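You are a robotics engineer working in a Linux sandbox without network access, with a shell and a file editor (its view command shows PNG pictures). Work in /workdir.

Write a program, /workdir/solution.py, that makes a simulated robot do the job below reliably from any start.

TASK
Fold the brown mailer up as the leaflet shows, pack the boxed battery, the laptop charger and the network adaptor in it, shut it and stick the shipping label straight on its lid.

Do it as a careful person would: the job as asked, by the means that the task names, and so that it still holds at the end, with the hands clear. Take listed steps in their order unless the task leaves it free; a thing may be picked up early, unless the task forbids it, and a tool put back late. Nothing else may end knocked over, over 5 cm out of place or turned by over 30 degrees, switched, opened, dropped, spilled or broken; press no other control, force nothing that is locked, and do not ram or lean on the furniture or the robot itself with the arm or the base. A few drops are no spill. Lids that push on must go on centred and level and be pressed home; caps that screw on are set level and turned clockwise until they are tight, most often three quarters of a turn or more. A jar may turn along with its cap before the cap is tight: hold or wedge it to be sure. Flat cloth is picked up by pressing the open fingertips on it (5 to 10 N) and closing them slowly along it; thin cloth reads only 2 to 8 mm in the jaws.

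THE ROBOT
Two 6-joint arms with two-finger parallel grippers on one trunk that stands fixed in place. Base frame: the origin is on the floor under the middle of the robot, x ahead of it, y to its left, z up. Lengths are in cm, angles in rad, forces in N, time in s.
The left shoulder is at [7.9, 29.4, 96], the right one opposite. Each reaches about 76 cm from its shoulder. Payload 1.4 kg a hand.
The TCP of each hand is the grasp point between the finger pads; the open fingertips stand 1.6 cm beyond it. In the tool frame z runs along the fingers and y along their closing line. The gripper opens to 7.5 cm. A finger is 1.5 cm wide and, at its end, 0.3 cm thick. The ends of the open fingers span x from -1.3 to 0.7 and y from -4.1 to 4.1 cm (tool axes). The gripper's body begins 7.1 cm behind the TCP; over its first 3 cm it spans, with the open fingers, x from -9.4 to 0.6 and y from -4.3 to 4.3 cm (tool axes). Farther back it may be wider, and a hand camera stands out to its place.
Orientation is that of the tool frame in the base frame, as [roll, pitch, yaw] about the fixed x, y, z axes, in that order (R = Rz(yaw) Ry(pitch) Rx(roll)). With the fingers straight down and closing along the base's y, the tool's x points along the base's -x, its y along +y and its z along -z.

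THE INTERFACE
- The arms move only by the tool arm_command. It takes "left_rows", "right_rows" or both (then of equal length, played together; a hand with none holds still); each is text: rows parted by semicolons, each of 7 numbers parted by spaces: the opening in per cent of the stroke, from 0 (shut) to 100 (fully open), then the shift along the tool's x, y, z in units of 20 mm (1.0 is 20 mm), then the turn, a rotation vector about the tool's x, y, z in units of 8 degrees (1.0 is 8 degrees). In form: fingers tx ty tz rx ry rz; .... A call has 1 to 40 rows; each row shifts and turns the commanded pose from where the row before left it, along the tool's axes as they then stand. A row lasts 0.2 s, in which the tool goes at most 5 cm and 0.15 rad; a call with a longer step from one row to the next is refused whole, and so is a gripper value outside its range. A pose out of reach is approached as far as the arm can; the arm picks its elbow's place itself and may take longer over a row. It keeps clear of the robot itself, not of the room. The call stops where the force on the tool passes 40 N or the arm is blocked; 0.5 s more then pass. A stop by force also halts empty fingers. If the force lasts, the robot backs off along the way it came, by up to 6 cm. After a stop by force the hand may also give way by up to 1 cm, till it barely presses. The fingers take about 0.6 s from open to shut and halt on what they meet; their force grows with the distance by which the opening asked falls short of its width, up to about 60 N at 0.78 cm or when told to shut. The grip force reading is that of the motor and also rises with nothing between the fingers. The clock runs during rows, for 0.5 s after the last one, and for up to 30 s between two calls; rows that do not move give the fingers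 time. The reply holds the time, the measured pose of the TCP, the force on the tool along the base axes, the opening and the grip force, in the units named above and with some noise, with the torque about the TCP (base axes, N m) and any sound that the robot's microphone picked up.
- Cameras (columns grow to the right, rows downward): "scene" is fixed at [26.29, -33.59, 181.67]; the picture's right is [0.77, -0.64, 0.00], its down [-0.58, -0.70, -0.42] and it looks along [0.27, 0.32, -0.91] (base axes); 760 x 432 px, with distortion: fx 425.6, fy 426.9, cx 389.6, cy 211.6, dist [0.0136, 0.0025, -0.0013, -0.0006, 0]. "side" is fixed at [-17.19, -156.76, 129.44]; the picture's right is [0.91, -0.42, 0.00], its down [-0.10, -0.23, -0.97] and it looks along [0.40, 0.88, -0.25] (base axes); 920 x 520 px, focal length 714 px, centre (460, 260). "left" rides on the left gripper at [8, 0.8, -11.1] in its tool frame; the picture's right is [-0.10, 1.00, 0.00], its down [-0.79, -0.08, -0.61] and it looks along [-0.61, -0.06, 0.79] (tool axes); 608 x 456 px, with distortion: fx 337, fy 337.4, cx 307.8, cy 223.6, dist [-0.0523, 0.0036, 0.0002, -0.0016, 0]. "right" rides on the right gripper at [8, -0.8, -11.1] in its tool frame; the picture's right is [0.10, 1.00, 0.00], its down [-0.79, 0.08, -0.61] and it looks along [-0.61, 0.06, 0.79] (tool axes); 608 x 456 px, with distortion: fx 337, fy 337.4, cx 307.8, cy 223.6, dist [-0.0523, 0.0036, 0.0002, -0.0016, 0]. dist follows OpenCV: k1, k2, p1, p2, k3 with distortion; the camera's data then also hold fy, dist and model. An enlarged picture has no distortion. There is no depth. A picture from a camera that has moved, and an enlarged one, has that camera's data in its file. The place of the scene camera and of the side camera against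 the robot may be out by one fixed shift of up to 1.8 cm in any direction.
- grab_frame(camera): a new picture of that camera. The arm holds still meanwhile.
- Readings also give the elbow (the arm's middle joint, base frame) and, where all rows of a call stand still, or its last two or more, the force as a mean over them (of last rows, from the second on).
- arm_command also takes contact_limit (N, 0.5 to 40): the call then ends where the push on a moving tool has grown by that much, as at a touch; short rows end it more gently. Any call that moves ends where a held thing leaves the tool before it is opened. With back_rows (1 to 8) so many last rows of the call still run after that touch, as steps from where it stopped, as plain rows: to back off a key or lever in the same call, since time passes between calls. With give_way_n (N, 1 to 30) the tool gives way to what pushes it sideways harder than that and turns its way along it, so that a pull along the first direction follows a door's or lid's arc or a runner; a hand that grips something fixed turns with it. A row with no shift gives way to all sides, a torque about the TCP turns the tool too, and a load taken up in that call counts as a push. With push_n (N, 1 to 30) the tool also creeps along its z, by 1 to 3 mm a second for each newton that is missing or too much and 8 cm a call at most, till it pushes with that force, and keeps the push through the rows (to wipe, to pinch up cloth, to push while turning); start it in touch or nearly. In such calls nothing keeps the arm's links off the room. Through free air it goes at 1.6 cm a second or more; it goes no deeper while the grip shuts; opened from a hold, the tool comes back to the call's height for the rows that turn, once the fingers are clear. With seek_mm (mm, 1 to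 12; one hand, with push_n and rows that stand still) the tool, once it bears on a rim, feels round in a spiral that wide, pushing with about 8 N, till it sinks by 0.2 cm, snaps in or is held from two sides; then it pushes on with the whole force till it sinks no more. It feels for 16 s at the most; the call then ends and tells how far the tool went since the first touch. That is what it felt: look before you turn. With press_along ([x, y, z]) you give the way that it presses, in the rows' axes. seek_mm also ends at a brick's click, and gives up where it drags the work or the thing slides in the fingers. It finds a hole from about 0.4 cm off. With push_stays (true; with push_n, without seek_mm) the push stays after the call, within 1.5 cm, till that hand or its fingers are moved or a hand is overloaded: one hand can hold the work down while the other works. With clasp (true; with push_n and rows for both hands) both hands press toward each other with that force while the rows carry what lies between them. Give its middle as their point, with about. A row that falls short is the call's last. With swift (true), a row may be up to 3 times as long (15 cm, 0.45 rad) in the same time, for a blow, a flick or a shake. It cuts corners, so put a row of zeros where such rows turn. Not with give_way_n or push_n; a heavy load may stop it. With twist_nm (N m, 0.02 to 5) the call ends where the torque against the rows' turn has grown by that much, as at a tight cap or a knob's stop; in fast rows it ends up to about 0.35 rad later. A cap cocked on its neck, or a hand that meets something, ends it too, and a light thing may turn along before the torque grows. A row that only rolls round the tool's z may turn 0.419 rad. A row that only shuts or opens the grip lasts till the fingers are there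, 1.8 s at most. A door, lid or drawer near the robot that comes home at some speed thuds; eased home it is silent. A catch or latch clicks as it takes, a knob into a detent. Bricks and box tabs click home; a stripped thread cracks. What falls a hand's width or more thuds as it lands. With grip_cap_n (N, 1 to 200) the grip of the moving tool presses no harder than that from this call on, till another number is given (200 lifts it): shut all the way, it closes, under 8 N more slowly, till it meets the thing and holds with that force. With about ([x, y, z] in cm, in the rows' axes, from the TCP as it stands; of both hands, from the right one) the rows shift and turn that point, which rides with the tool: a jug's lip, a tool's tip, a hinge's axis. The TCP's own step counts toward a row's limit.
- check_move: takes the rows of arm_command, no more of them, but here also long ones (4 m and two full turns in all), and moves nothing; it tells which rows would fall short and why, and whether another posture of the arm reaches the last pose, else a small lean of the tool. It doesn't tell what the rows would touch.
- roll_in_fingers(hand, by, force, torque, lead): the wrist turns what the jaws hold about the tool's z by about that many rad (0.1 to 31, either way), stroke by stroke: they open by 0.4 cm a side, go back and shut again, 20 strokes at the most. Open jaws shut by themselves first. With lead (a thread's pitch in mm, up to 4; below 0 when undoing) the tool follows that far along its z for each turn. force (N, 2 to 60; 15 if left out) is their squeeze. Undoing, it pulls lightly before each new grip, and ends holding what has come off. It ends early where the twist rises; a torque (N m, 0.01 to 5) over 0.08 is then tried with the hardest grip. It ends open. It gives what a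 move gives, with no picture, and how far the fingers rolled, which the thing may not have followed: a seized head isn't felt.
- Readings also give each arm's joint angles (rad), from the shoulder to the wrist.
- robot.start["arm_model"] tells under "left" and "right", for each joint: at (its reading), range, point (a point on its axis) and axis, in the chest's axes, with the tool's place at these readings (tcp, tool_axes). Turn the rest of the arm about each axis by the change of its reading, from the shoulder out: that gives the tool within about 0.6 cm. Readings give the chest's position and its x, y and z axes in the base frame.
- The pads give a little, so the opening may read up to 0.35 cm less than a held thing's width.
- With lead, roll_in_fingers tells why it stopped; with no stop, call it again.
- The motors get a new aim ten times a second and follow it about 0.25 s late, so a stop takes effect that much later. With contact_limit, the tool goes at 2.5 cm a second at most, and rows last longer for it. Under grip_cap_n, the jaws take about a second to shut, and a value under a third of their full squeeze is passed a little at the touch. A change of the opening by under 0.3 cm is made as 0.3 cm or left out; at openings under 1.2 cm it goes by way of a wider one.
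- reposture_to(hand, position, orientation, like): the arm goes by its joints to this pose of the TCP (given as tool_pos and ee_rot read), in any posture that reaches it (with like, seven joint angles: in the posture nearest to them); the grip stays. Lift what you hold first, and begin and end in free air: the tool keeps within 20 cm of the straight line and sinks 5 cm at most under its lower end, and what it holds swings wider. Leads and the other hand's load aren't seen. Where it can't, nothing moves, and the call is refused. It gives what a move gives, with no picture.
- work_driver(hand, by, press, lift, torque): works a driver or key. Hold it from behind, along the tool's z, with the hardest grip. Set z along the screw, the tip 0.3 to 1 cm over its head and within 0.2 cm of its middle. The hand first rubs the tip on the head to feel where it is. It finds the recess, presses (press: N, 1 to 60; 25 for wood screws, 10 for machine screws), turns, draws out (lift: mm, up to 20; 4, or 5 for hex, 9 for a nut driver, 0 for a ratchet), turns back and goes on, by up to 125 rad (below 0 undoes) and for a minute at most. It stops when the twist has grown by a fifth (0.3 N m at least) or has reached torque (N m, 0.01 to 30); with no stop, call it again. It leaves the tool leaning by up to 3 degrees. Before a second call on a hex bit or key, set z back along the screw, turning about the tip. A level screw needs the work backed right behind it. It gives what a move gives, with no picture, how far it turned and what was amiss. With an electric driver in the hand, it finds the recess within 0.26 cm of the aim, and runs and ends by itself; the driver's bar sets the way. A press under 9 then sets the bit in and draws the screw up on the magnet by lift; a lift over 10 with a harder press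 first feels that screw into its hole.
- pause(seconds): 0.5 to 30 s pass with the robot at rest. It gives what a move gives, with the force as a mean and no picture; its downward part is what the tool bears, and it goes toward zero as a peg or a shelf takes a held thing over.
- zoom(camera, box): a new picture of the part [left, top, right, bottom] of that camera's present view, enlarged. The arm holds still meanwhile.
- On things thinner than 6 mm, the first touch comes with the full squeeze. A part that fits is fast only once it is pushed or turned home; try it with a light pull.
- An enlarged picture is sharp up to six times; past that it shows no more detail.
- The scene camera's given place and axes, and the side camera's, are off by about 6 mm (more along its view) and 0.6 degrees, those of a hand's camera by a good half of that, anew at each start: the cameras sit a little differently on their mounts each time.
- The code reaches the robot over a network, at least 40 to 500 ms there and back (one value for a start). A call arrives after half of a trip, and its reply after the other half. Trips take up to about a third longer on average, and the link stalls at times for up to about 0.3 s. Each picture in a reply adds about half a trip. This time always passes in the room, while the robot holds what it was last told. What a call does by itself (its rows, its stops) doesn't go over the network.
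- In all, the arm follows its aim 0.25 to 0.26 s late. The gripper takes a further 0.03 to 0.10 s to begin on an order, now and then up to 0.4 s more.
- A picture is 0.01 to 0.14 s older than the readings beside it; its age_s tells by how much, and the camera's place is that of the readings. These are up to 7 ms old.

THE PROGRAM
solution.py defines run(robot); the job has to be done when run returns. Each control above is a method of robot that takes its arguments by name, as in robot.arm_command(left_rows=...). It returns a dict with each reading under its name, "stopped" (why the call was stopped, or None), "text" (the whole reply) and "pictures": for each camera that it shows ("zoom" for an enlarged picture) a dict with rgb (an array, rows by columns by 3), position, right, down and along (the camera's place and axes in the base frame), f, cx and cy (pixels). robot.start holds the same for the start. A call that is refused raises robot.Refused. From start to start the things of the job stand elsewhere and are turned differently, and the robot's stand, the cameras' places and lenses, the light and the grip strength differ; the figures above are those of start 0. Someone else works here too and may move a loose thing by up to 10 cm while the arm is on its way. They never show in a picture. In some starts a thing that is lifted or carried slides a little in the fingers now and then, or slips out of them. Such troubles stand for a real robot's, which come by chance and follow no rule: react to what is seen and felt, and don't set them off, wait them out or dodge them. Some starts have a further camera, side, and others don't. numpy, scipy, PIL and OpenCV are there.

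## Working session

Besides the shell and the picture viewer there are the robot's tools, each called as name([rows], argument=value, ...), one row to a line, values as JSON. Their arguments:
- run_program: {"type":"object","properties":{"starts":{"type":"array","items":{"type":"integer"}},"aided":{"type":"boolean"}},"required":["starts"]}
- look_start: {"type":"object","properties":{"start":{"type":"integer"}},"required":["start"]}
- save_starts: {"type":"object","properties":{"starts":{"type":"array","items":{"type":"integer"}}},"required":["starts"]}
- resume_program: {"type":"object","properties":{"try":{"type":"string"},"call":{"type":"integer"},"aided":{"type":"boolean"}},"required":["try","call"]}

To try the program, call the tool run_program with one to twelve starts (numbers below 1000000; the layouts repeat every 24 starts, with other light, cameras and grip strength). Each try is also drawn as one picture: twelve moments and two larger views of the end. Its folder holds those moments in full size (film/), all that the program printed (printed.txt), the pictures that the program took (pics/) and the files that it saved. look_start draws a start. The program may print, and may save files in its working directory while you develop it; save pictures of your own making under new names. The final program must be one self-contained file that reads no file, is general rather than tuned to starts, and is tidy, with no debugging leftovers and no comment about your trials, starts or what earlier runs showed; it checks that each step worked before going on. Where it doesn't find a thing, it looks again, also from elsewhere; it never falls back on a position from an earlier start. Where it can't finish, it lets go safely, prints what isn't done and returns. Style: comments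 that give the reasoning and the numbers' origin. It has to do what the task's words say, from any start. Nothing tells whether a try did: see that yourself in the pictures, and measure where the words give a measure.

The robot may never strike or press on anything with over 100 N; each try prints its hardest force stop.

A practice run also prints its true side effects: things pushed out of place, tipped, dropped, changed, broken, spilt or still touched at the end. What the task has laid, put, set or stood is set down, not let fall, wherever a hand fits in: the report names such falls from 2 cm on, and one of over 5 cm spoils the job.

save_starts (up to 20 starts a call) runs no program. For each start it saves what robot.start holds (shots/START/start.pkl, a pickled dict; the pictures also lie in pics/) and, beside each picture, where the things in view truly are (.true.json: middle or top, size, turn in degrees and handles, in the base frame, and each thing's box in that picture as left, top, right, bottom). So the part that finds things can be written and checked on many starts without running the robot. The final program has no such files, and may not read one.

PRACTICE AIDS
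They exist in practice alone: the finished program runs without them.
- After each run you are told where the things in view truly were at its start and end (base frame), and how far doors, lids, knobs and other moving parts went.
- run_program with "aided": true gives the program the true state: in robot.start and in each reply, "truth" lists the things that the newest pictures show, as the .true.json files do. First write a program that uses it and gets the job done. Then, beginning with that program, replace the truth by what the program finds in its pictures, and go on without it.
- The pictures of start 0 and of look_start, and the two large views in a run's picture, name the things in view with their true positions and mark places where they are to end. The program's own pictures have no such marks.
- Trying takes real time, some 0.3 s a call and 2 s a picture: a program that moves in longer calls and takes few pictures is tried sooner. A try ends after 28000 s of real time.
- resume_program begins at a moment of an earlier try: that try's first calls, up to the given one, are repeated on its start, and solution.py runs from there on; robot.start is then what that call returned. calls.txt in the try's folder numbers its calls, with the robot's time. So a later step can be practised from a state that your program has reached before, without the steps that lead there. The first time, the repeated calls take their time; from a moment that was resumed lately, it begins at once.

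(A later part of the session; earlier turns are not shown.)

```bash
cd /workdir; cut -c1-400 runs/004_start4/printed.txt; ls runs/004_start4/pics | grep png
```

```text
clock: 2.6
left_tool_pos: [32.78, 22.16, 99.03]
left_ee_rot: [3.135, 0.0, -3.14]
left_contact_force: [-0.9, -0.5, 0.2]
left_ft_torque: [0.0, -0.02, 0.0]
left_gripper_width: 7.5
left_grip_force: 0.0
left_joint angles: [0.25, 0.19, 0.0, 1.576, 1.377, 1.578, 0.251]
left_elbow: [12.79, 28.3, 121.89]
right_tool_pos: [27.66, -26.01, 100.38]
right_ee_rot: [-3.136, 0.002, -3.141]
right_contact_force: [-1.7, -0.2, -1.3]
right_ft_torque: [0.09, 0.0, 0.02]
right_gripper_width: 7.5
right_grip_force: 0.0
right_joint angles: [0.154, -0.03, 0.0, 1.761, 1.41, 1.576, 0.155]
right_elbow: [7.21, -29.8, 122.4]
right joints allow a turn about the tool's z of: [1.92, -2.269]
chest position: [-0.01, -0.0, 95.97]
chest axes: [[1.0, 0.0, 0.0], [0.0, 1.0, 0.0], [0.0, 0.0, 1.0]]
dict_keys(['stopped', 'text', 'clock', 'left_tool_pos', 'left_ee_rot', 'left_contact_force', 'left_ft_torque', 'left_gripper_width', 'left_grip_force', 'left_joint angles', 'left_elbow', 'right_tool_pos', 'right_ee_rot', 'right_contact_force', 'right_ft_torque', 'right_gripper_width', 'right_grip_force', 'right_joint angles', 'right_elbow', "right joints allow a turn about the tool's z of", 'chest
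2.6 [27.66, -26.01, 100.38] [-3.136, 0.002, -3.141] [-1.7, -0.2, -1.3] 7.5 None [] 16
3.5 [27.66, -26.01, 100.38] [-3.136, 0.002, -3.141] [-1.8, -1.3, -1.8] 7.5 None [] 16
4.3 [27.66, -26.01, 100.38] [-3.136, 0.002, -3.141] [-1.5, -1.8, -1.9] 7.5 None [] 16
5.2 [27.66, -26.01, 100.38] [-3.136, 0.002, -3.141] [-2.4, -1.7, -1.0] 7.5 None [] 16
6.0 [27.67, -26.01, 100.38] [-3.136, 0.002, -3.141] [-2.3, -1.0, -2.0] 7.5 None [] 16
6.8 [27.75, -25.99, 100.35] [-3.138, 0.005, -3.141] [0.6, -0.5, 1.1] 7.5 None [] 16
7.7 [27.81, -26.0, 100.14] [-3.136, 0.002, 3.141] [0.9, -0.9, 1.0] 7.5 None [] 16
8.5 [27.86, -26.07, 99.88] [-3.136, 0.003, 3.138] [4.1, 1.4, 3.4] 7.5 None [] 16
9.3 [27.79, -26.03, 99.64] [-3.137, 0.0, 3.14] [0.4, 0.3, -0.2] 7.5 None [] 16
10.2 [27.84, -26.08, 99.36] [-3.137, 0.002, 3.138] [0.5, -0.6, 1.7] 7.5 None [] 16
11.0 [27.79, -26.06, 99.4] [-3.137, 0.0, 3.14] [-1.3, 0.0, -0.5] 7.5 None [] 16
11.8 [27.83, -26.04, 99.5] [-3.137, 0.002, 3.14] [-1.3, -1.2, -1.6] 7.5 None [] 16
12.7 [27.85, -25.98, 99.77] [-3.137, 0.002, 3.141] [-5.6, -1.6, -4.1] 7.5 None [] 16
13.5 [27.85, -26.02, 100.0] [-3.137, 0.004, 3.14] [-1.0, -0.9, -1.2] 7.5 None [] 16
14.4 [27.87, -26.04, 100.2] [-3.137, 0.004, 3.14] [-1.9, -0.7, -0.7] 7.5 None [] 16
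15.2 [27.89, -25.85, 100.33] [-3.137, 0.005, 3.14] [-2.6, -1.0, -1.0] 7.5 None [] 16
16.1 [27.88, -25.71, 100.33] [-3.138, 0.005, -3.142] [-2.0, -1.6, -0.6] 7.5 None [] 16
16.9 [27.85, -25.5, 100.34] [-3.138, 0.005, -3.142] [-1.8, -0.7, -1.3] 7.5 None [] 16
17.7 [27.84, -25.34, 100.36] [-3.138, 0.005, -3.14] [-1.8, -0.6, -1.8] 7.5 None [] 16
18.6 [27.81, -25.09, 100.23] [-3.137, 0.002, 3.141] [-0.9, -0.7, -0.2] 7.5 None [] 16
19.4 [27.82, -25.25, 100.26] [-3.136, 0.002, 3.138] [-0.3, -0.9, 0.7] 7.5 None [] 16
20.2 [27.87, -25.36, 100.24] [-3.136, 0.002, 3.14] [1.7, 1.9, 1.8] 7.5 None [] 16
21.1 [27.84, -25.48, 100.28] [-3.136, 0.0, 3.138] [0.4, 0.8, -1.1] 7.5 None [] 16
21.9 [27.89, -25.67, 100.26] [-3.136, 0.0, 3.14] [0.0, 0.8, -0.6] 7.5 None [] 16
22.7 [27.92, -25.91, 100.27] [-3.136, 0.002, 3.138] [-0.9, -0.2, 0.4] 7.5 None [] 16
25.4 [27.91, -25.91, 100.27] [-3.136, 0.002, 3.138] [0.8, 0.1, 0.9] 7.5 None [] 16
clock: 25.4
left_tool_pos: [32.78, 22.15, 99.03]
left_ee_rot: [3.135, 0.0, -3.14]
left_contact_force: [0.2, 0.0, 0.1]
left_mean force: [0.13, 0.03, -0.08]
left_ft_torque: [0.0, -0.02, -0.05]
left_gripper_width: 7.5
left_grip_force: 0.0
left_joint angles: [0.25, 0.19, 0.0, 1.576, 1.377, 1.578, 0.251]
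left_elbow: [12.79, 28.3, 121.89]
right_tool_pos: [27.91, -25.91, 100.27]
right_ee_rot: [-3.136, 0.002, 3.138]
right_contact_force: [0.8, 0.1, 0.9]
right_mean force: [0.52, 0.58, 0.05]
right_ft_torque: [0.06, 0.01, -0.01]
right_gripper_width: 7.5
right_grip_force: 0.1
right_joint angles: [0.157, -0.019, 0.0, 1.756, 1.405, 1.576, 0.161]
right_elbow: [7.51, -29.81, 122.42]
chest position: [-0.01, -0.0, 95.97]
chest axes: [[1.0, 0.0, 0.0], [0.0, 1.0, 0.0], [0.0, 0.0, 1.0]]
right hand would fall short: row 1 (row 1: joint 4 at its end (1 is at the shoulder); short by 46.9 cm and 0.0 rad; no clear posture reaches the last pose from here) dict_keys(['stopped', 'text', 'right hand would fall short', 'truth', 'pictures'])
26.8 [27.98, -26.05, 100.23] [-3.128, 0.003, 3.138] [1.8, 0.0, 0.1] 0.0 None [] 16
taken dict_keys(['stopped', 'text', 'taken', 'truth', 'pictures'])
[{'name': 'brown mailer', 'centre': [45.3, 2.2, 74.1], 'size': [20.6, 9.8, 0.3], 'yaw': -81.0, 'tilt': 0, 'foot_top_z': [74.0, 74.3]}, {'name': 'boxed battery', 'centre': [56.8, 41.1, 74.8], 'size': [16.4, 5.6, 1.7], 'yaw': -91.0, 'tilt': 0, 'foot_top_z': [74.0, 75.7]}, {'name': 'brown mailer inside', 'top': [45.7, 2.2, 74.3], 'size': [16.2, 7.1], 'yaw': -81.0}, {'name': 'laptop charger', 'centre'
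000_left.png
000_right.png
000_scene.png
000_side.png
034_right.png
035_zoom.png
```

View /workdir/runs/004_start4/pics/034_right.png

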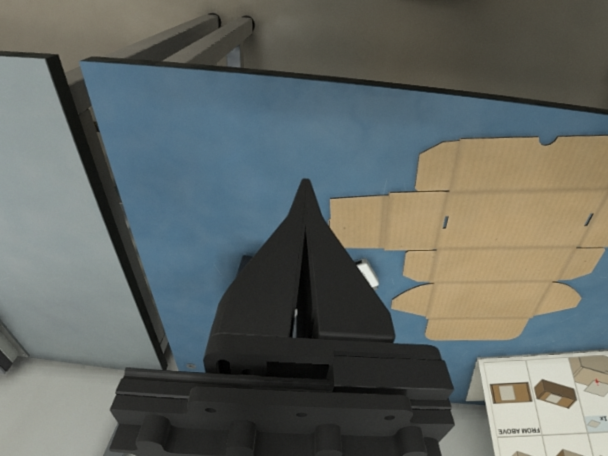

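View /workdir/runs/004_start4/pics/035_zoom.png

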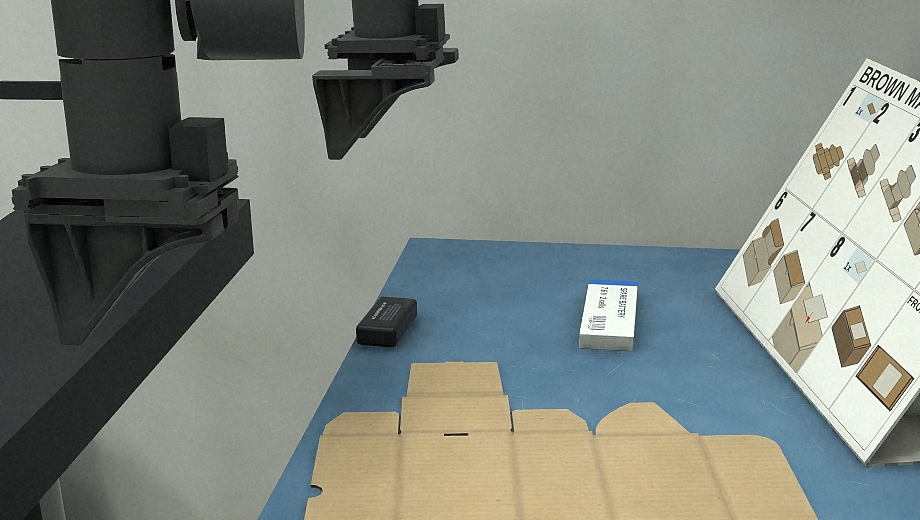

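```bash
cd /workdir; cat > solution.py <<'EOF'
import numpy as np, time
def run(robot):
    r=robot.zoom(camera='scene', box=[230,130,530,340])
    for y in (135,200,265):
        for x in (250,335,420):
            r=robot.zoom(camera='scene', box=[x,y,x+120,y+72])
EOF
```

```text
(no output)
```

run_program(starts=[2])

```text
start 2: the program ran to its end; ended at 2 s after 10 calls; force stops 0; side effects: none; picture: runs/005_start2/film.png
truly, at the start (base frame, cm): brown mailer middle [40.6, 6.5, 74.1], turned -86.0 degrees; boxed battery middle [58.7, 35.0, 74.8], turned -123.0 degrees; brown mailer inside top [41.0, 6.5, 74.3], turned -86.0 degrees; laptop charger middle [39.9, 42.4, 75.1], turned -35.0 degrees; network adaptor middle [54.7, -20.4, 74.8], turned 161.0 degrees; shipping label middle [64.8, -32.1, 81.5], turned -76.0 degrees; brown mailer left inner wall middle [39.2, 28.3, 74.1], turned to 0.0 degrees (shut 90.0, open 0.0); brown mailer right inner wall middle [42.0, -15.3, 74.1], turned to 0.0 degrees (shut 90.0, open 0.0); brown mailer left wall top middle [39.4, 24.4, 74.1], turned to 0.0 degrees (shut 90.0, open 0.0); brown mailer left front ear middle [31.4, 18.1, 74.1], turned to -0.0 degrees (shut 90.0, open 0.0); brown mailer right wall top middle [41.8, -11.5, 74.1], turned to 0.0 degrees (shut 90.0, open 0.0); brown mailer left outer wall middle [39.7, 20.5, 74.1], turned to -0.0 degrees (shut 90.0, open 0.0); brown mailer right front ear middle [33.0, -6.2, 74.1], turned to -0.0 degrees (shut 90.0, open 0.0); brown mailer right outer wall middle [41.5, -7.5, 74.1], turned to -0.0 degrees (shut 90.0, open 0.0)
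truly, at the end (base frame, cm): brown mailer middle [40.6, 6.5, 74.1], turned -86.0 degrees; boxed battery middle [58.7, 35.0, 74.8], turned -123.0 degrees; brown mailer inside top [41.0, 6.5, 74.3], turned -86.0 degrees; laptop charger middle [39.9, 42.4, 75.1], turned -35.0 degrees; network adaptor middle [54.7, -20.4, 74.8], turned 161.0 degrees; shipping label middle [64.8, -32.1, 81.5], turned -76.0 degrees; brown mailer left inner wall middle [39.2, 28.3, 74.1], turned to 0.0 degrees (shut 90.0, open 0.0); brown mailer right inner wall middle [42.0, -15.3, 74.1], turned to 0.0 degrees (shut 90.0, open 0.0); brown mailer left wall top middle [39.4, 24.4, 74.1], turned to 0.0 degrees (shut 90.0, open 0.0); brown mailer left front ear middle [31.4, 18.1, 74.1], turned to -0.0 degrees (shut 90.0, open 0.0); brown mailer right wall top middle [41.8, -11.5, 74.1], turned to 0.0 degrees (shut 90.0, open 0.0); brown mailer left outer wall middle [39.7, 20.5, 74.1], turned to -0.0 degrees (shut 90.0, open 0.0); brown mailer right front ear middle [33.0, -6.2, 74.1], turned to -0.0 degrees (shut 90.0, open 0.0); brown mailer right outer wall middle [41.5, -7.5, 74.1], turned to -0.0 degrees (shut 90.0, open 0.0)
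truly, parts that move: brown mailer left inner wall turns from 90 (shut) to 0 (open) degrees: 0 at the start, 0 to 0 on the way, 0 at the end; brown mailer right inner wall turns from 90 (shut) to 0 (open) degrees: 0 at the start, 0 to 0 on the way, 0 at the end; brown mailer left wall top turns from 90 (shut) to 0 (open) degrees: 0 at the start, 0 to 0 on the way, 0 at the end; brown mailer left front ear turns from 90 (shut) to 0 (open) degrees: -0 at the start, -0 to -0 on the way, -0 at the end; brown mailer right wall top turns from 90 (shut) to 0 (open) degrees: 0 at the start, 0 to 0 on the way, 0 at the end; brown mailer left outer wall turns from 90 (shut) to 0 (open) degrees: -0 at the start, -0 to -0 on the way, -0 at the end; brown mailer right front ear turns from 90 (shut) to 0 (open) degrees: -0 at the start, -0 to -0 on the way, -0 at the end; brown mailer right outer wall turns from 90 (shut) to 0 (open) degrees: -0 at the start, -0 to -0 on the way, -0 at the end
```

```bash
cd /workdir; ls runs; cat runs/*start2/pics/002_zoom.json
```

```text
003_start4
004_start4
005_start2
{"position": [13.89, 1.58, 187.5], "right": [0.1133, -0.9936, 0.0], "down": [-0.9402, -0.1072, -0.3234], "along": [0.3214, 0.0367, -0.9463], "f": 3381.8, "cx": 860.8, "cy": 461.8, "age_s": 0.115}
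```

```bash
cd /workdir; mkdir -p dev; cat > dev/util.py <<'EOF'
import json, cv2, numpy as np, glob
np.set_printoptions(precision=2,suppress=True,linewidth=200)
def loadpic(path):
    path=path.replace('.png','').replace('.json','')
    p={k:(np.array(v) if isinstance(v,list) else v) for k,v in json.load(open(path+'.json')).items()}
    p['rgb']=cv2.imread(path+'.png')[:,:,::-1].copy()
    return p
def rundir(n): return glob.glob(f'/workdir/runs/{int(n):03d}_*')[0]
EOF
cat > dev/rect.py <<'EOF'
import sys; sys.path.insert(0,'/workdir/dev')
from util import *
S=30
xs=np.arange(-28,28,1/S); ys=np.arange(30,-14,-1/S)
X,Y=np.meshgrid(xs,ys)
def rect(p,c,yaw,z=74.3):
    a=np.radians(yaw)
    P=np.stack([c[0]+np.cos(a)*X-np.sin(a)*Y,c[1]+np.sin(a)*X+np.cos(a)*Y,z+0*X],-1)-p['position']
    d=P@p['along']
    u=P@p['right']/d*p['f']+p['cx']; v=P@p['down']/d*p['f']+p['cy']
    im=cv2.remap(p['rgb'],u.astype('f4'),v.astype('f4'),cv2.INTER_CUBIC)
    m=(u>3)&(v>3)&(u<p['rgb'].shape[1]-4)&(v<p['rgb'].shape[0]-4)
    return im,m
out=None
for i in range(1,11):
    p=loadpic(f'/workdir/runs/005_start2/pics/{i:03d}_zoom')
    im,m=rect(p,[40.6,6.5],-86)
    if out is None: out=im
    else: out[m]=im[m]
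cv2.imwrite('/workdir/pics/rect.png',out[:,:,::-1])
EOF
python3 dev/rect.py
```

```text
(no output)
```

View /workdir/pics/rect.png

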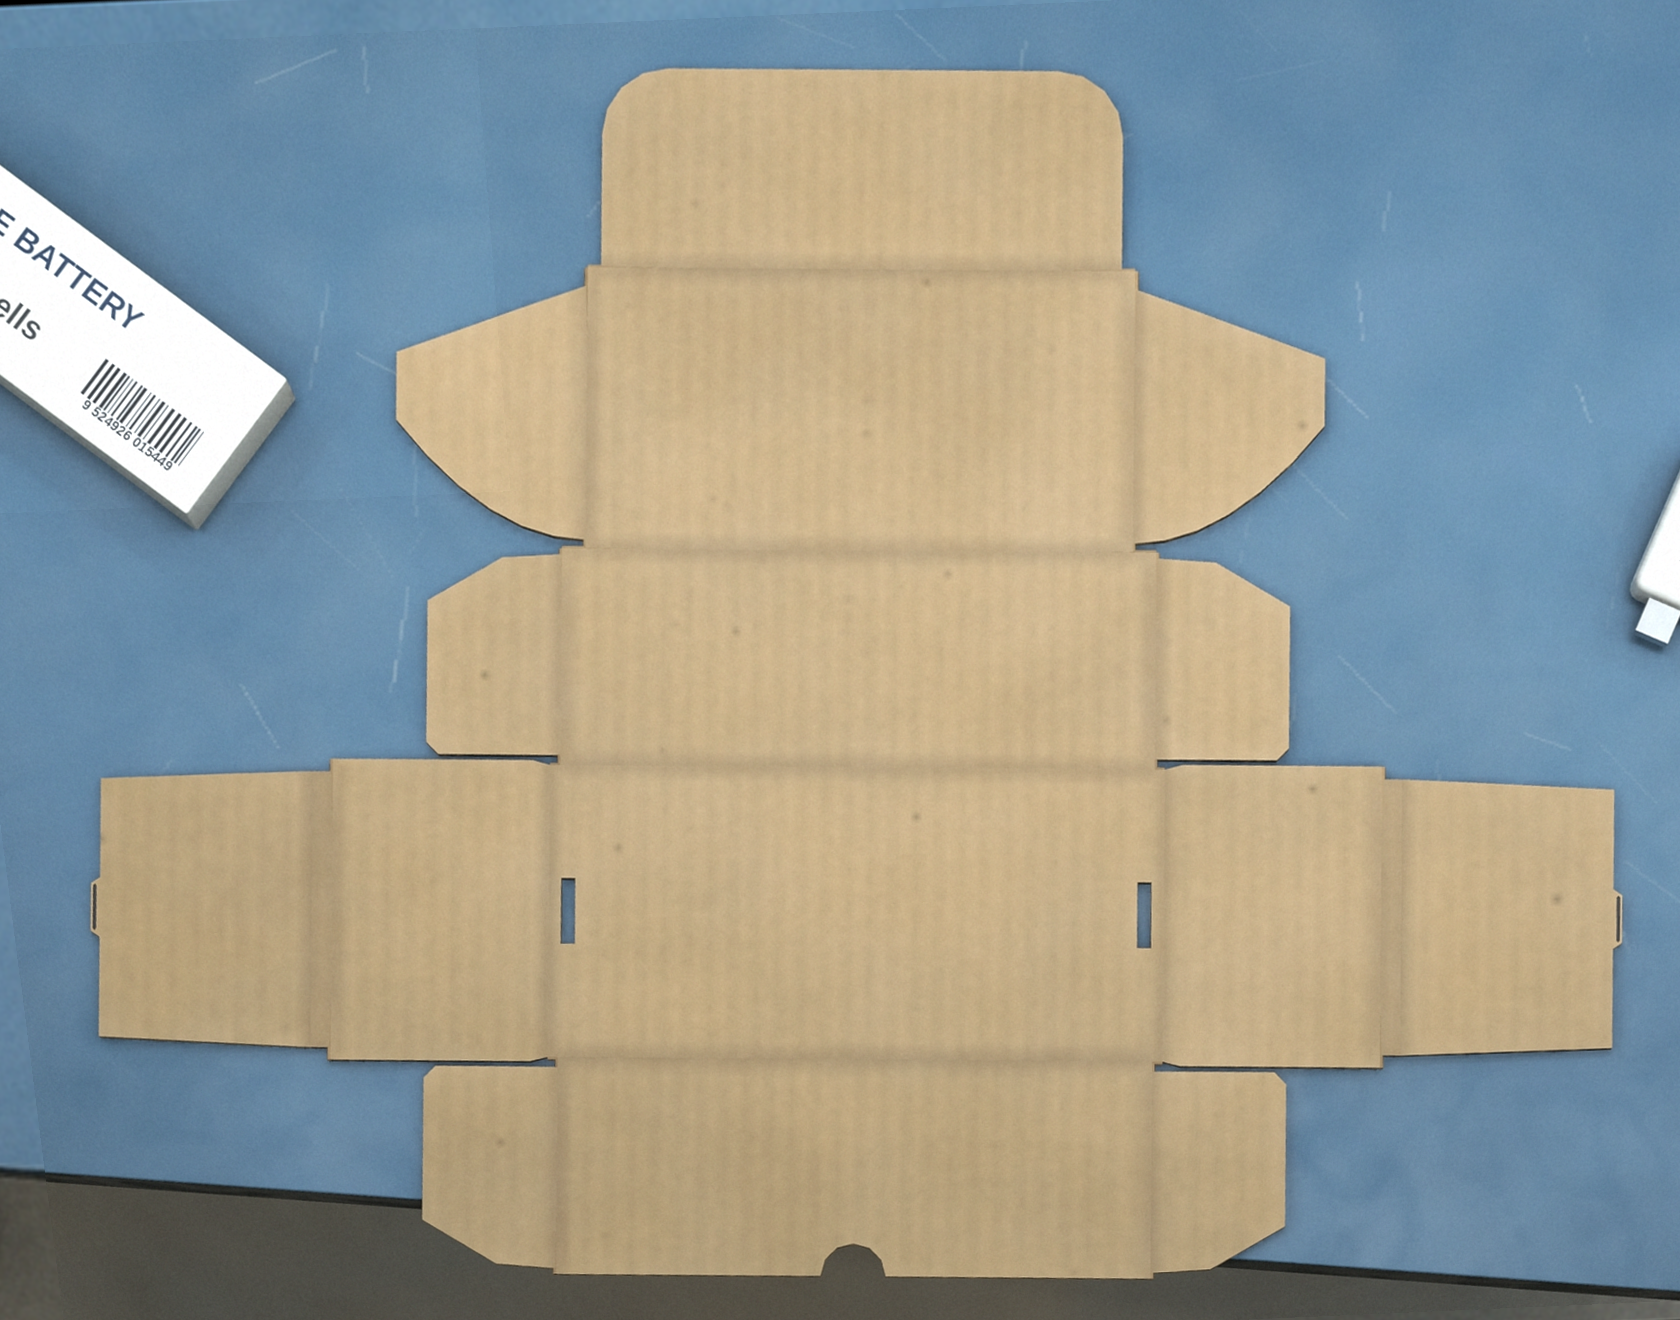

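```bash
cd /workdir; cat > dev/kin0.py <<'EOF'
import pickle, numpy as np
from scipy.spatial.transform import Rotation as Rot
np.set_printoptions(precision=3,suppress=True,linewidth=200)
for st in (0,7):
  s=pickle.load(open(f'/workdir/shots/{st}/start.pkl','rb'))
  for side in ('left','right'):
    m=s['arm_model'][side]
    P=np.array(m['point']);A=np.array(m['axis']);q=np.array(m['at']);t=np.array(m['tcp']);R=np.array(m['tool_axes']).T
    for i in range(7):
        if i==2: continue
        Q=Rot.from_rotvec(-q[i]*A[i]).as_matrix()
        P[i+1:]=(P[i+1:]-P[i])@Q.T+P[i]; A[i+1:]=A[i+1:]@Q.T; t=Q@(t-P[i])+P[i]; R=Q@R
    print(side); print(np.c_[P,A]); print(t); print(R)
EOF
python3 dev/kin0.py
```

```text
left
[[ 6.    30.    -4.09   0.     0.    -1.   ]
 [ 8.005 29.994 -0.     0.     1.     0.   ]
 [ 8.005 29.994 -0.     0.     0.     0.   ]
 [ 8.    29.994 26.403  0.     1.    -0.   ]
 [ 2.001 29.994 50.896  0.     1.    -0.   ]
 [-1.95  30.    58.299 -1.     0.    -0.   ]
 [ 1.995 26.473 58.293  0.     1.     0.   ]]
[ 6.393 13.371 58.294]
[[ 1. -0. -0.]
 [-0. -0. -1.]
 [ 0.  1. -0.]]
right
[[  6.    -30.     -4.09    0.      0.      1.   ]
 [  8.    -30.003   0.      0.      1.      0.   ]
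 [  8.    -30.003   0.      0.      0.      0.   ]
 [  8.006 -30.     26.405   0.      1.      0.   ]
 [  2.013 -30.     50.906   0.      1.     -0.   ]
 [ -1.93  -30.003  58.299   1.     -0.     -0.   ]
 [  2.015 -26.465  58.291  -0.      1.      0.   ]]
[  6.418 -13.368  58.296]
[[ 1. -0. -0.]
 [ 0.  0.  1.]
 [-0. -1.  0.]]
left
[[ 6.    30.    -4.09   0.     0.    -1.   ]
 [ 8.    29.999  0.     0.     1.     0.   ]
 [ 8.    29.999  0.     0.     0.     0.   ]
 [ 8.005 29.998 26.398  0.     1.     0.   ]
 [ 2.008 29.996 50.887  0.     1.    -0.   ]
 [-1.95  29.998 58.285 -1.    -0.    -0.   ]
 [ 2.001 26.466 58.283 -0.     1.     0.   ]]
[ 6.408 13.368 58.285]
[[ 1. -0.  0.]
 [ 0. -0. -1.]
 [ 0.  1. -0.]]
right
[[  6.    -30.     -4.09    0.      0.      1.   ]
 [  7.997 -29.996  -0.     -0.      1.      0.   ]
 [  7.997 -29.996  -0.      0.      0.      0.   ]
 [  8.002 -29.995  26.401  -0.      1.      0.   ]
 [  2.    -29.999  50.897  -0.      1.     -0.   ]
 [ -1.953 -29.998  58.303   1.      0.     -0.   ]
 [  1.996 -26.472  58.31   -0.      1.     -0.   ]]
[  6.401 -13.372  58.307]
[[ 1. -0. -0.]
 [ 0. -0.  1.]
 [-0. -1. -0.]]
```

```bash
cd /workdir; mkdir -p src exp; cat > src/10_geom.py <<'EOF'
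import math

import cv2
import numpy as np
from scipy.optimize import least_squares
from scipy.spatial.transform import Rotation

# ---------------------------------------------------------------------------
# Geometry helpers. Lengths are in cm; poses are 4 x 4 matrices.
# ---------------------------------------------------------------------------
SIDES = ("left", "right")
UP = np.array([0.0, 0.0, 1.0])
rad = math.radians


def unit(v):
    v = np.asarray(v, float)
    return v / np.linalg.norm(v)


def rot(vector):
    return cv2.Rodrigues(np.asarray(vector, float))[0]


def rotvec(R):
    return Rotation.from_matrix(R).as_rotvec()


def pose(R=None, p=(0, 0, 0)):
    T = np.eye(4)
    if R is not None:
        T[:3, :3] = R
    T[:3, 3] = p
    return T


def inv(T):
    return pose(T[:3, :3].T, -T[:3, :3].T @ T[:3, 3])


def apply(T, points):
    return np.asarray(points, float) @ T[:3, :3].T + T[:3, 3]


def shifted(T, d):
    return pose(T[:3, :3], T[:3, 3] + np.asarray(d, float))


def blend(A, B, t):
    turn = rotvec(A[:3, :3].T @ B[:3, :3])
    return pose(A[:3, :3] @ rot(turn * t), A[:3, 3] * (1 - t) + B[:3, 3] * t)


def wrap(a):
    return (a + math.pi) % (2 * math.pi) - math.pi


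def frame(z, x):
    """Tool axes with the fingers along z and the tool's x as near to x as that allows."""
    z = unit(z)
    y = unit(np.cross(z, x))
    return np.column_stack([np.cross(y, z), y, z])


# ---------------------------------------------------------------------------
# Arm kinematics: robot.start["arm_model"] turned back to zero readings. The
# left arm's joints 1, 5 and 6 count the other way round; here both arms use
# the right arm's signs, and joint 5 is counted from its middle.
# ---------------------------------------------------------------------------
SHOULDER = {"left": np.array([6.0, 30.0, 96.0]), "right": np.array([6.0, -30.0, 96.0])}
LINKS = np.array([[0, 0, 0], [2.0, 0, 0], [0, 0, 26.4], [-6.0, 0, 24.5], [0, 0, 7.4], [0, 0, 0]])
JOINT_AXES = np.array([[0, 0, 1], [0, 1, 0], [0, 1, 0], [0, 1, 0], [1, 0, 0], [0, 0, 1]], float)
WRIST_TO_TCP = np.array([4.4, 0.0, 16.63])
JOINT_LOW = np.array([-2.58, -1.536, 0.035, -1.536, -1.536, -2.059])
JOINT_HIGH = np.array([2.58, 2.059, 3.054, 1.536, 1.536, 2.059])


def joints_of(reply, side):
    q = reply[side + "_joint angles"]
    s = 1 if side == "right" else -1
    return np.array([s * q[0], q[1], q[3], q[4], s * (q[5] - math.pi / 2), s * q[6]])


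def chain(side, q):
    """The frames of the six links and, last, of the tool."""
    T, frames = pose(p=SHOULDER[side]), []
    for link, axis, angle in zip(LINKS, JOINT_AXES, q):
        T = T @ pose(rot(axis * angle), link)
        frames.append(T)
    return frames + [T @ pose(p=WRIST_TO_TCP)]


def solve_arm(side, T):
    """Elbow-up joint angles for a tool pose, and how much room (rad) the tightest joint has left."""
    w = T[:3, 3] - T[:3, :3] @ WRIST_TO_TCP - SHOULDER[side]
    q1 = math.atan2(w[1], w[0])
    c, s = math.cos(q1), math.sin(q1)
    M = np.array([[c, s, 0], [-s, c, 0], [0, 0, 1]]) @ T[:3, :3]
    q5 = -math.asin(min(1.0, max(-1.0, M[1, 2])))
    pitch = math.atan2(M[0, 2], M[2, 2]) % (2 * math.pi)
    q6 = math.atan2(M[1, 0], M[1, 1])
    r = math.hypot(w[0], w[1]) - LINKS[1, 0] - LINKS[4, 2] * math.sin(pitch)
    h = w[2] - LINKS[4, 2] * math.cos(pitch)
    upper, fore = LINKS[2, 2], math.hypot(LINKS[3, 0], LINKS[3, 2])
    bend = (r * r + h * h - upper ** 2 - fore ** 2) / (2 * upper * fore)
    elbow = math.acos(min(1.0, max(-1.0, bend)))
    q2 = math.atan2(r, h) - math.atan2(fore * math.sin(elbow), upper + fore * math.cos(elbow))
    q3 = elbow - math.atan2(LINKS[3, 0], LINKS[3, 2])
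    q = np.array([q1, q2, q3, pitch - q2 - q3, q5, q6])
    # A nearly straight elbow counts as a limit too: there the arm has no reach to spare.
    return q, min((q - JOINT_LOW).min(), (JOINT_HIGH - q).min(), (0.97 - bend) * 3)
EOF
cat > src/30_motion.py <<'EOF'


class Robot:
    def __init__(self, robot):
        self.robot = robot
        self.reply = robot.start
        self.cmd = {s: self.read(s) for s in SIDES}
        self.grip = {s: 100.0 for s in SIDES}

    def read(self, side):
        R = Rotation.from_euler("xyz", self.reply[side + "_ee_rot"]).as_matrix()
        return pose(R, self.reply[side + "_tool_pos"])

    def force(self, side):
        return np.array(self.reply[side + "_contact_force"])

    def steps(self, side, goals, speed, grip=None):
        out, A = [], self.cmd[side]
        g = self.grip[side] if grip is None else grip
        for B in goals:
            n = max(np.linalg.norm(B[:3, 3] - A[:3, 3]) / (speed * 0.2),
                    np.linalg.norm(rotvec(A[:3, :3].T @ B[:3, :3])) / min(0.14, 0.03 + speed * 0.01), 1)
            n = math.ceil(n - 1e-6)
            out += [(blend(A, B, (k + 1) / n), g) for k in range(n)]
            A = B
        return out

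    def play(self, plans, **options):
        n = max(len(p) for p in plans.values())
        plans = {s: p + [p[-1]] * (n - len(p)) for s, p in plans.items()}
        for first in range(0, n, 40):
            rows = {}
            for side, plan in plans.items():
                text = []
                for T, g in plan[first:first + 40]:
                    D = inv(self.cmd[side]) @ T
                    row = [g, *(D[:3, 3] / 2.0), *(rotvec(D[:3, :3]) / rad(8))]
                    text.append(" ".join("%.5f" % v for v in row))
                    self.cmd[side], self.grip[side] = T, g
                rows[side + "_rows"] = ";".join(text)
            self.reply = self.robot.arm_command(**rows, **options)
            if self.reply["stopped"]:
                for side in plans:
                    self.cmd[side] = self.read(side)
                return self.reply["stopped"]
        return None

    def move(self, side, goals, speed=15, grip=None, **options):
        if isinstance(goals, np.ndarray):
            goals = [goals]
        return self.play({side: self.steps(side, goals, speed, grip)}, **options)

    def picture(self, camera):
        self.last = self.robot.grab_frame(camera=camera)
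        return self.last["pictures"][camera]
EOF
cat > build.py <<'EOF'
import sys,glob
parts=sorted(glob.glob('/workdir/src/*.py'))
txt=''.join(open(p).read() for p in parts)
open('/workdir/dev/lib.py','w').write(txt)
for e in sys.argv[1:]: txt+='\n\n'+open(e).read()
open('/workdir/solution.py','w').write(txt)
EOF
cat > exp/dbg.py <<'EOF'
import pickle
np.set_printoptions(precision=2,suppress=True,linewidth=220)
def truth(reply):
    return {t['name'].replace('brown mailer ',''):t for t in reply['truth']}
def true_box(reply):
    m=truth(reply)['brown mailer']
    return pose(rot(UP*rad(m['yaw'])),[m['centre'][0],m['centre'][1],74.0])
def angs(reply):
    t=truth(reply); m=t.get('brown mailer',{})
    return '%s yaw %s tilt %s | '%(m.get('centre'),m.get('yaw'),m.get('tilt'))+' '.join('%s=%.0f'%(''.join(w[0] for w in n.split()),v['now']) for n,v in t.items() if 'now' in v)
EOF
cat > exp/cal.py <<'EOF'
def run(robot):
    R=Robot(robot); B=true_box(robot.start); rng=np.random.default_rng(1); log=[]
    for side in SIDES:
        s=1 if side=='left' else -1
        home=pose(frame([0,0,-1],[-1,0,0]),[28,s*42,98])
        other='right' if side=='left' else 'left'
        R.move(other,pose(frame([0,0,-1],[-1,0,0]),[28,-s*42,98]))
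        n=0
        while n<16:
            z=unit([rng.uniform(-.7,.9),rng.uniform(-.9,.9),-1]); a=rng.uniform(-2.2,2.2)
            Rm=frame(z,[-np.cos(a),-np.sin(a),0])
            along=Rm@np.array([-.61,0,.79])
            if along[2]>-0.55: continue
            tgt=apply(B,[rng.uniform(-6,6),rng.uniform(0,10),0])
            cam=tgt-unit(along+0.15*Rm[:,2]+0.15*Rm[:,0])*rng.uniform(26,42)
            T=pose(Rm,cam-Rm@np.array([8,0,-11.1]))
            if T[2,3]<82 or T[0,3]<24 or T[0,3]>58 or solve_arm(side,T)[1]<0.15: continue
            if min(solve_arm(side,blend(R.cmd[side],T,t))[1] for t in np.linspace(.1,1,10))<0.1: continue
            st=R.move(side,T,grip=100 if n%4==3 else 0)
            R.move(side,T)
            p=R.picture(side); n+=1
            log.append(dict(side=side,cmd=T,read=R.read(side),q=joints_of(R.reply,side),pic=p,force=R.force(side),grip=R.grip[side]))
            print(side,st,(R.read(side)[:3,3]-T[:3,3]),np.degrees(rotvec(T[:3,:3].T@R.read(side)[:3,:3])),np.abs(solve_arm(side,R.read(side))[0]-joints_of(R.reply,side)).max().round(3),R.force(side))
    pickle.dump(dict(log=log,B=B),open('cal.pkl','wb'))
EOF
python3 build.py exp/dbg.py exp/cal.py
```

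```text
(no output)
```

run_program(starts=[4], aided=true)

```text
start 4: the program ran to its end; ended at 132 s after 98 calls; force stops 0; side effects: none; picture: runs/006_start4/film.png
truly, at the start (base frame, cm): brown mailer middle [45.3, 2.2, 74.1], turned -81.0 degrees; boxed battery middle [56.8, 41.1, 74.8], turned -91.0 degrees; brown mailer inside top [45.7, 2.2, 74.3], turned -81.0 degrees; laptop charger middle [33.1, 35.3, 75.1], turned 85.0 degrees; network adaptor middle [58.2, -16.3, 74.8], turned 33.0 degrees; shipping label middle [58.4, -30.0, 81.5], turned -102.0 degrees; brown mailer left front ear middle [35.1, 12.9, 74.1], turned to -0.0 degrees (shut 90.0, open 0.0); brown mailer left inner wall middle [42.0, 23.8, 74.1], turned to 0.0 degrees (shut 90.0, open 0.0); brown mailer left wall top middle [42.6, 19.9, 74.1], turned to 0.0 degrees (shut 90.0, open 0.0); brown mailer left outer wall middle [43.2, 16.0, 74.1], turned to -0.0 degrees (shut 90.0, open 0.0); brown mailer left back ear middle [51.7, 15.4, 74.1], turned to 0.0 degrees (shut 90.0, open 0.0); brown mailer front wall middle [36.8, 0.9, 74.1], turned to -0.0 degrees (shut 90.0, open 0.0); brown mailer left lid wing middle [60.1, 16.4, 74.1], turned to 0.0 degrees (shut 90.0, open 0.0); brown mailer back wall middle [53.7, 3.4, 74.1], turned to -0.0 degrees (shut 90.0, open 0.0); brown mailer right inner wall middle [48.5, -19.5, 74.1], turned to 0.0 degrees (shut 90.0, open 0.0); brown mailer right front ear middle [38.8, -11.1, 74.1], turned to -0.0 degrees (shut 90.0, open 0.0)
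truly, at the end (base frame, cm): brown mailer middle [45.3, 2.2, 74.1], turned -81.0 degrees; boxed battery middle [56.8, 41.1, 74.8], turned -91.0 degrees; brown mailer inside top [45.7, 2.2, 74.3], turned -81.0 degrees; laptop charger middle [33.1, 35.3, 75.1], turned 85.0 degrees; network adaptor middle [58.2, -16.3, 74.8], turned 33.0 degrees; shipping label middle [58.4, -30.0, 81.5], turned -102.0 degrees; brown mailer front wall middle [36.8, 0.9, 74.1], turned to -0.0 degrees (shut 90.0, open 0.0); brown mailer right front ear middle [38.8, -11.1, 74.1], turned to -0.0 degrees (shut 90.0, open 0.0); brown mailer left front ear middle [35.1, 12.9, 74.1], turned to -0.0 degrees (shut 90.0, open 0.0); brown mailer right outer wall middle [47.4, -11.7, 74.1], turned to -0.0 degrees (shut 90.0, open 0.0); brown mailer left outer wall middle [43.2, 16.0, 74.1], turned to -0.0 degrees (shut 90.0, open 0.0); brown mailer right wall top middle [48.0, -15.6, 74.1], turned to 0.0 degrees (shut 90.0, open 0.0); brown mailer back wall middle [53.7, 3.4, 74.1], turned to -0.0 degrees (shut 90.0, open 0.0); brown mailer left wall top middle [42.6, 19.9, 74.1], turned to 0.0 degrees (shut 90.0, open 0.0); brown mailer right inner wall middle [48.5, -19.5, 74.1], turned to 0.0 degrees (shut 90.0, open 0.0); brown mailer left inner wall middle [42.0, 23.8, 74.1], turned to 0.0 degrees (shut 90.0, open 0.0)
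truly, parts that move: brown mailer left front ear turns from 90 (shut) to 0 (open) degrees: -0 at the start, -0 to -0 on the way, -0 at the end; brown mailer left inner wall turns from 90 (shut) to 0 (open) degrees: 0 at the start, 0 to 0 on the way, 0 at the end; brown mailer left wall top turns from 90 (shut) to 0 (open) degrees: 0 at the start, 0 to 0 on the way, 0 at the end; brown mailer left outer wall turns from 90 (shut) to 0 (open) degrees: -0 at the start, -0 to -0 on the way, -0 at the end; brown mailer left back ear turns from 90 (shut) to 0 (open) degrees: 0 at the start, 0 to 0 on the way, 0 at the end; brown mailer front wall turns from 90 (shut) to 0 (open) degrees: -0 at the start, -0 to -0 on the way, -0 at the end; brown mailer left lid wing turns from 90 (shut) to 0 (open) degrees: 0 at the start, 0 to 0 on the way, 0 at the end; brown mailer back wall turns from 90 (shut) to 0 (open) degrees: -0 at the start, -0 to -0 on the way, -0 at the end
left None [ 0.03 -0.09  0.12] [-0.18  0.16  0.27] 0.002 [2.1 0.5 0.2]
left None [-0.2   0.04 -0.04] [-0.39 -0.17 -0.29] 0.001 [-2.7  0.   1.2]
left None [ 0.13 -0.03  0.16] [ 0.03 -0.24 -0.15] 0.002 [ 0.5 -0.3  0.1]
left None [ 0.06 -0.12 -0.1 ] [-0.65  0.22  0.1 ] 0.002 [ 1.9 -0.9  0.2]
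left None [-0.08 -0.04 -0.08] [-0.33 -0.3  -0.37] 0.002 [-2.4  0.5  0.4]
left None [ 0.04  0.05 -0.33] [ 0.    0.43 -0.2 ] 0.003 [ 0.6 -0.2 -1.5]
left None [ 0.12 -0.12  0.22] [ 0.37 -0.38 -0.34] 0.001 [ 0.9 -0.4  1.2]
left None [0.25 0.03 0.12] [-0.09  0.35  0.09] 0.003 [ 1.6 -0.4 -0.2]
left None [ 0.09 -0.11  0.07] [ 0.06 -0.45  0.32] 0.002 [-1.2  1.7 -0.1]
left None [ 0.06 -0.18  0.28] [-0.5  -0.05 -0.07] 0.001 [-2.3  1.8 -0.4]
left None [ 0.08 -0.12 -0.12] [-0.27  0.6   0.49] 0.003 [ 2.1 -0.3  0.1]
left None [ 0.12 -0.35 -0.32] [ 0.07 -0.15  0.1 ] 0.002 [ 2.2 -2.  -0.2]
left None [ 0.09 -0.12 -0.29] [-0.43  0.05  0.49] 0.001 [ 2.3 -1.2 -0.6]
left None [ 0.12 -0.08  0.04] [-0.03  0.33  0.46] 0.001 [ 1.6  0.5 -0.4]
left None [-0.07 -0.06  0.01] [ 0.18 -0.2   0.23] 0.003 [-0.8  0.1 -0.4]
left None [ 0.13 -0.13 -0.24] [0.47 0.07 0.25] 0.001 [ 1.6 -1.   0.2]
right None [-0.17 -0.17 -0.05] [-0.4  -0.16  0.27] 0.001 [-0.3 -2.5  0.9]
right None [-0.16  0.07 -0.37] [0.62 0.21 0.01] 0.003 [ 3.6  0.9 -0.5]
right None [-0.09 -0.06 -0.28] [ 0.15  0.2  -0.17] 0.004 [ 0.1  0.4 -2. ]
right None [-0.22 -0.06  0.36] [-0.43  0.38 -0.24] 0.002 [-2.5 -1.3 -0.8]
right None [-0.16  0.04 -0.12] [0.17 0.6  0.55] 0.001 [1.7 0.7 0.6]
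right None [-0.17 -0.15 -0.23] [-0.48  0.03  0.06] 0.002 [2.2 1.2 0.5]
right None [ 0.01 -0.07  0.05] [ 0.24 -0.07 -0.27] 0.002 [-0.1  0.9  0. ]
right None [-0.08  0.09  0.09] [-0.18 -0.52  0.14] 0.002 [1.4 0.3 0.2]
right None [ 0.04 -0.23 -0.32] [ 0.57 -0.07 -0.17] 0.002 [2.3 1.5 0.5]
right None [-0.17 -0.08 -0.35] [-0.68  0.23  0.33] 0.002 [ 2.3  1.3 -0.2]
right None [-0.11 -0.07 -0.19] [0.51 0.22 0.2 ] 0.002 [ 2.   0.5 -0.5]
right None [-0.2  -0.1   0.05] [-0.32 -0.02 -0.73] 0.002 [-3.7 -0.1  0.2]
right None [ 0.04  0.11 -0.14] [-0.07  0.3   0.64] 0.002 [1.3 1.2 0.6]
right None [-0.03  0.04  0.14] [-0.17 -0.21 -0.81] 0.003 [-1.2  0.2  0.4]
right None [-0.11  0.02 -0.2 ] [ 0.46  0.25 -0.  ] 0.001 [2.4 0.4 0.8]
right None [-0.04 -0.12 -0.23] [-0.18  0.52 -0.2 ] 0.003 [0.2 1.6 0.1]
```

```bash
cd /workdir; d=$(ls -d runs/* | tail -1); ls $d; cat $d/printed.txt
```

```text
cal.pkl
calls.txt
film
film.png
pics
printed.txt
solution.py
left None [ 0.03 -0.09  0.12] [-0.18  0.16  0.27] 0.002 [2.1 0.5 0.2]
left None [-0.2   0.04 -0.04] [-0.39 -0.17 -0.29] 0.001 [-2.7  0.   1.2]
left None [ 0.13 -0.03  0.16] [ 0.03 -0.24 -0.15] 0.002 [ 0.5 -0.3  0.1]
left None [ 0.06 -0.12 -0.1 ] [-0.65  0.22  0.1 ] 0.002 [ 1.9 -0.9  0.2]
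left None [-0.08 -0.04 -0.08] [-0.33 -0.3  -0.37] 0.002 [-2.4  0.5  0.4]
left None [ 0.04  0.05 -0.33] [ 0.    0.43 -0.2 ] 0.003 [ 0.6 -0.2 -1.5]
left None [ 0.12 -0.12  0.22] [ 0.37 -0.38 -0.34] 0.001 [ 0.9 -0.4  1.2]
left None [0.25 0.03 0.12] [-0.09  0.35  0.09] 0.003 [ 1.6 -0.4 -0.2]
left None [ 0.09 -0.11  0.07] [ 0.06 -0.45  0.32] 0.002 [-1.2  1.7 -0.1]
left None [ 0.06 -0.18  0.28] [-0.5  -0.05 -0.07] 0.001 [-2.3  1.8 -0.4]
left None [ 0.08 -0.12 -0.12] [-0.27  0.6   0.49] 0.003 [ 2.1 -0.3  0.1]
left None [ 0.12 -0.35 -0.32] [ 0.07 -0.15  0.1 ] 0.002 [ 2.2 -2.  -0.2]
left None [ 0.09 -0.12 -0.29] [-0.43  0.05  0.49] 0.001 [ 2.3 -1.2 -0.6]
left None [ 0.12 -0.08  0.04] [-0.03  0.33  0.46] 0.001 [ 1.6  0.5 -0.4]
left None [-0.07 -0.06  0.01] [ 0.18 -0.2   0.23] 0.003 [-0.8  0.1 -0.4]
left None [ 0.13 -0.13 -0.24] [0.47 0.07 0.25] 0.001 [ 1.6 -1.   0.2]
right None [-0.17 -0.17 -0.05] [-0.4  -0.16  0.27] 0.001 [-0.3 -2.5  0.9]
right None [-0.16  0.07 -0.37] [0.62 0.21 0.01] 0.003 [ 3.6  0.9 -0.5]
right None [-0.09 -0.06 -0.28] [ 0.15  0.2  -0.17] 0.004 [ 0.1  0.4 -2. ]
right None [-0.22 -0.06  0.36] [-0.43  0.38 -0.24] 0.002 [-2.5 -1.3 -0.8]
right None [-0.16  0.04 -0.12] [0.17 0.6  0.55] 0.001 [1.7 0.7 0.6]
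right None [-0.17 -0.15 -0.23] [-0.48  0.03  0.06] 0.002 [2.2 1.2 0.5]
right None [ 0.01 -0.07  0.05] [ 0.24 -0.07 -0.27] 0.002 [-0.1  0.9  0. ]
right None [-0.08  0.09  0.09] [-0.18 -0.52  0.14] 0.002 [1.4 0.3 0.2]
right None [ 0.04 -0.23 -0.32] [ 0.57 -0.07 -0.17] 0.002 [2.3 1.5 0.5]
right None [-0.17 -0.08 -0.35] [-0.68  0.23  0.33] 0.002 [ 2.3  1.3 -0.2]
right None [-0.11 -0.07 -0.19] [0.51 0.22 0.2 ] 0.002 [ 2.   0.5 -0.5]
right None [-0.2  -0.1   0.05] [-0.32 -0.02 -0.73] 0.002 [-3.7 -0.1  0.2]
right None [ 0.04  0.11 -0.14] [-0.07  0.3   0.64] 0.002 [1.3 1.2 0.6]
right None [-0.03  0.04  0.14] [-0.17 -0.21 -0.81] 0.003 [-1.2  0.2  0.4]
right None [-0.11  0.02 -0.2 ] [ 0.46  0.25 -0.  ] 0.001 [2.4 0.4 0.8]
right None [-0.04 -0.12 -0.23] [-0.18  0.52 -0.2 ] 0.003 [0.2 1.6 0.1]
```

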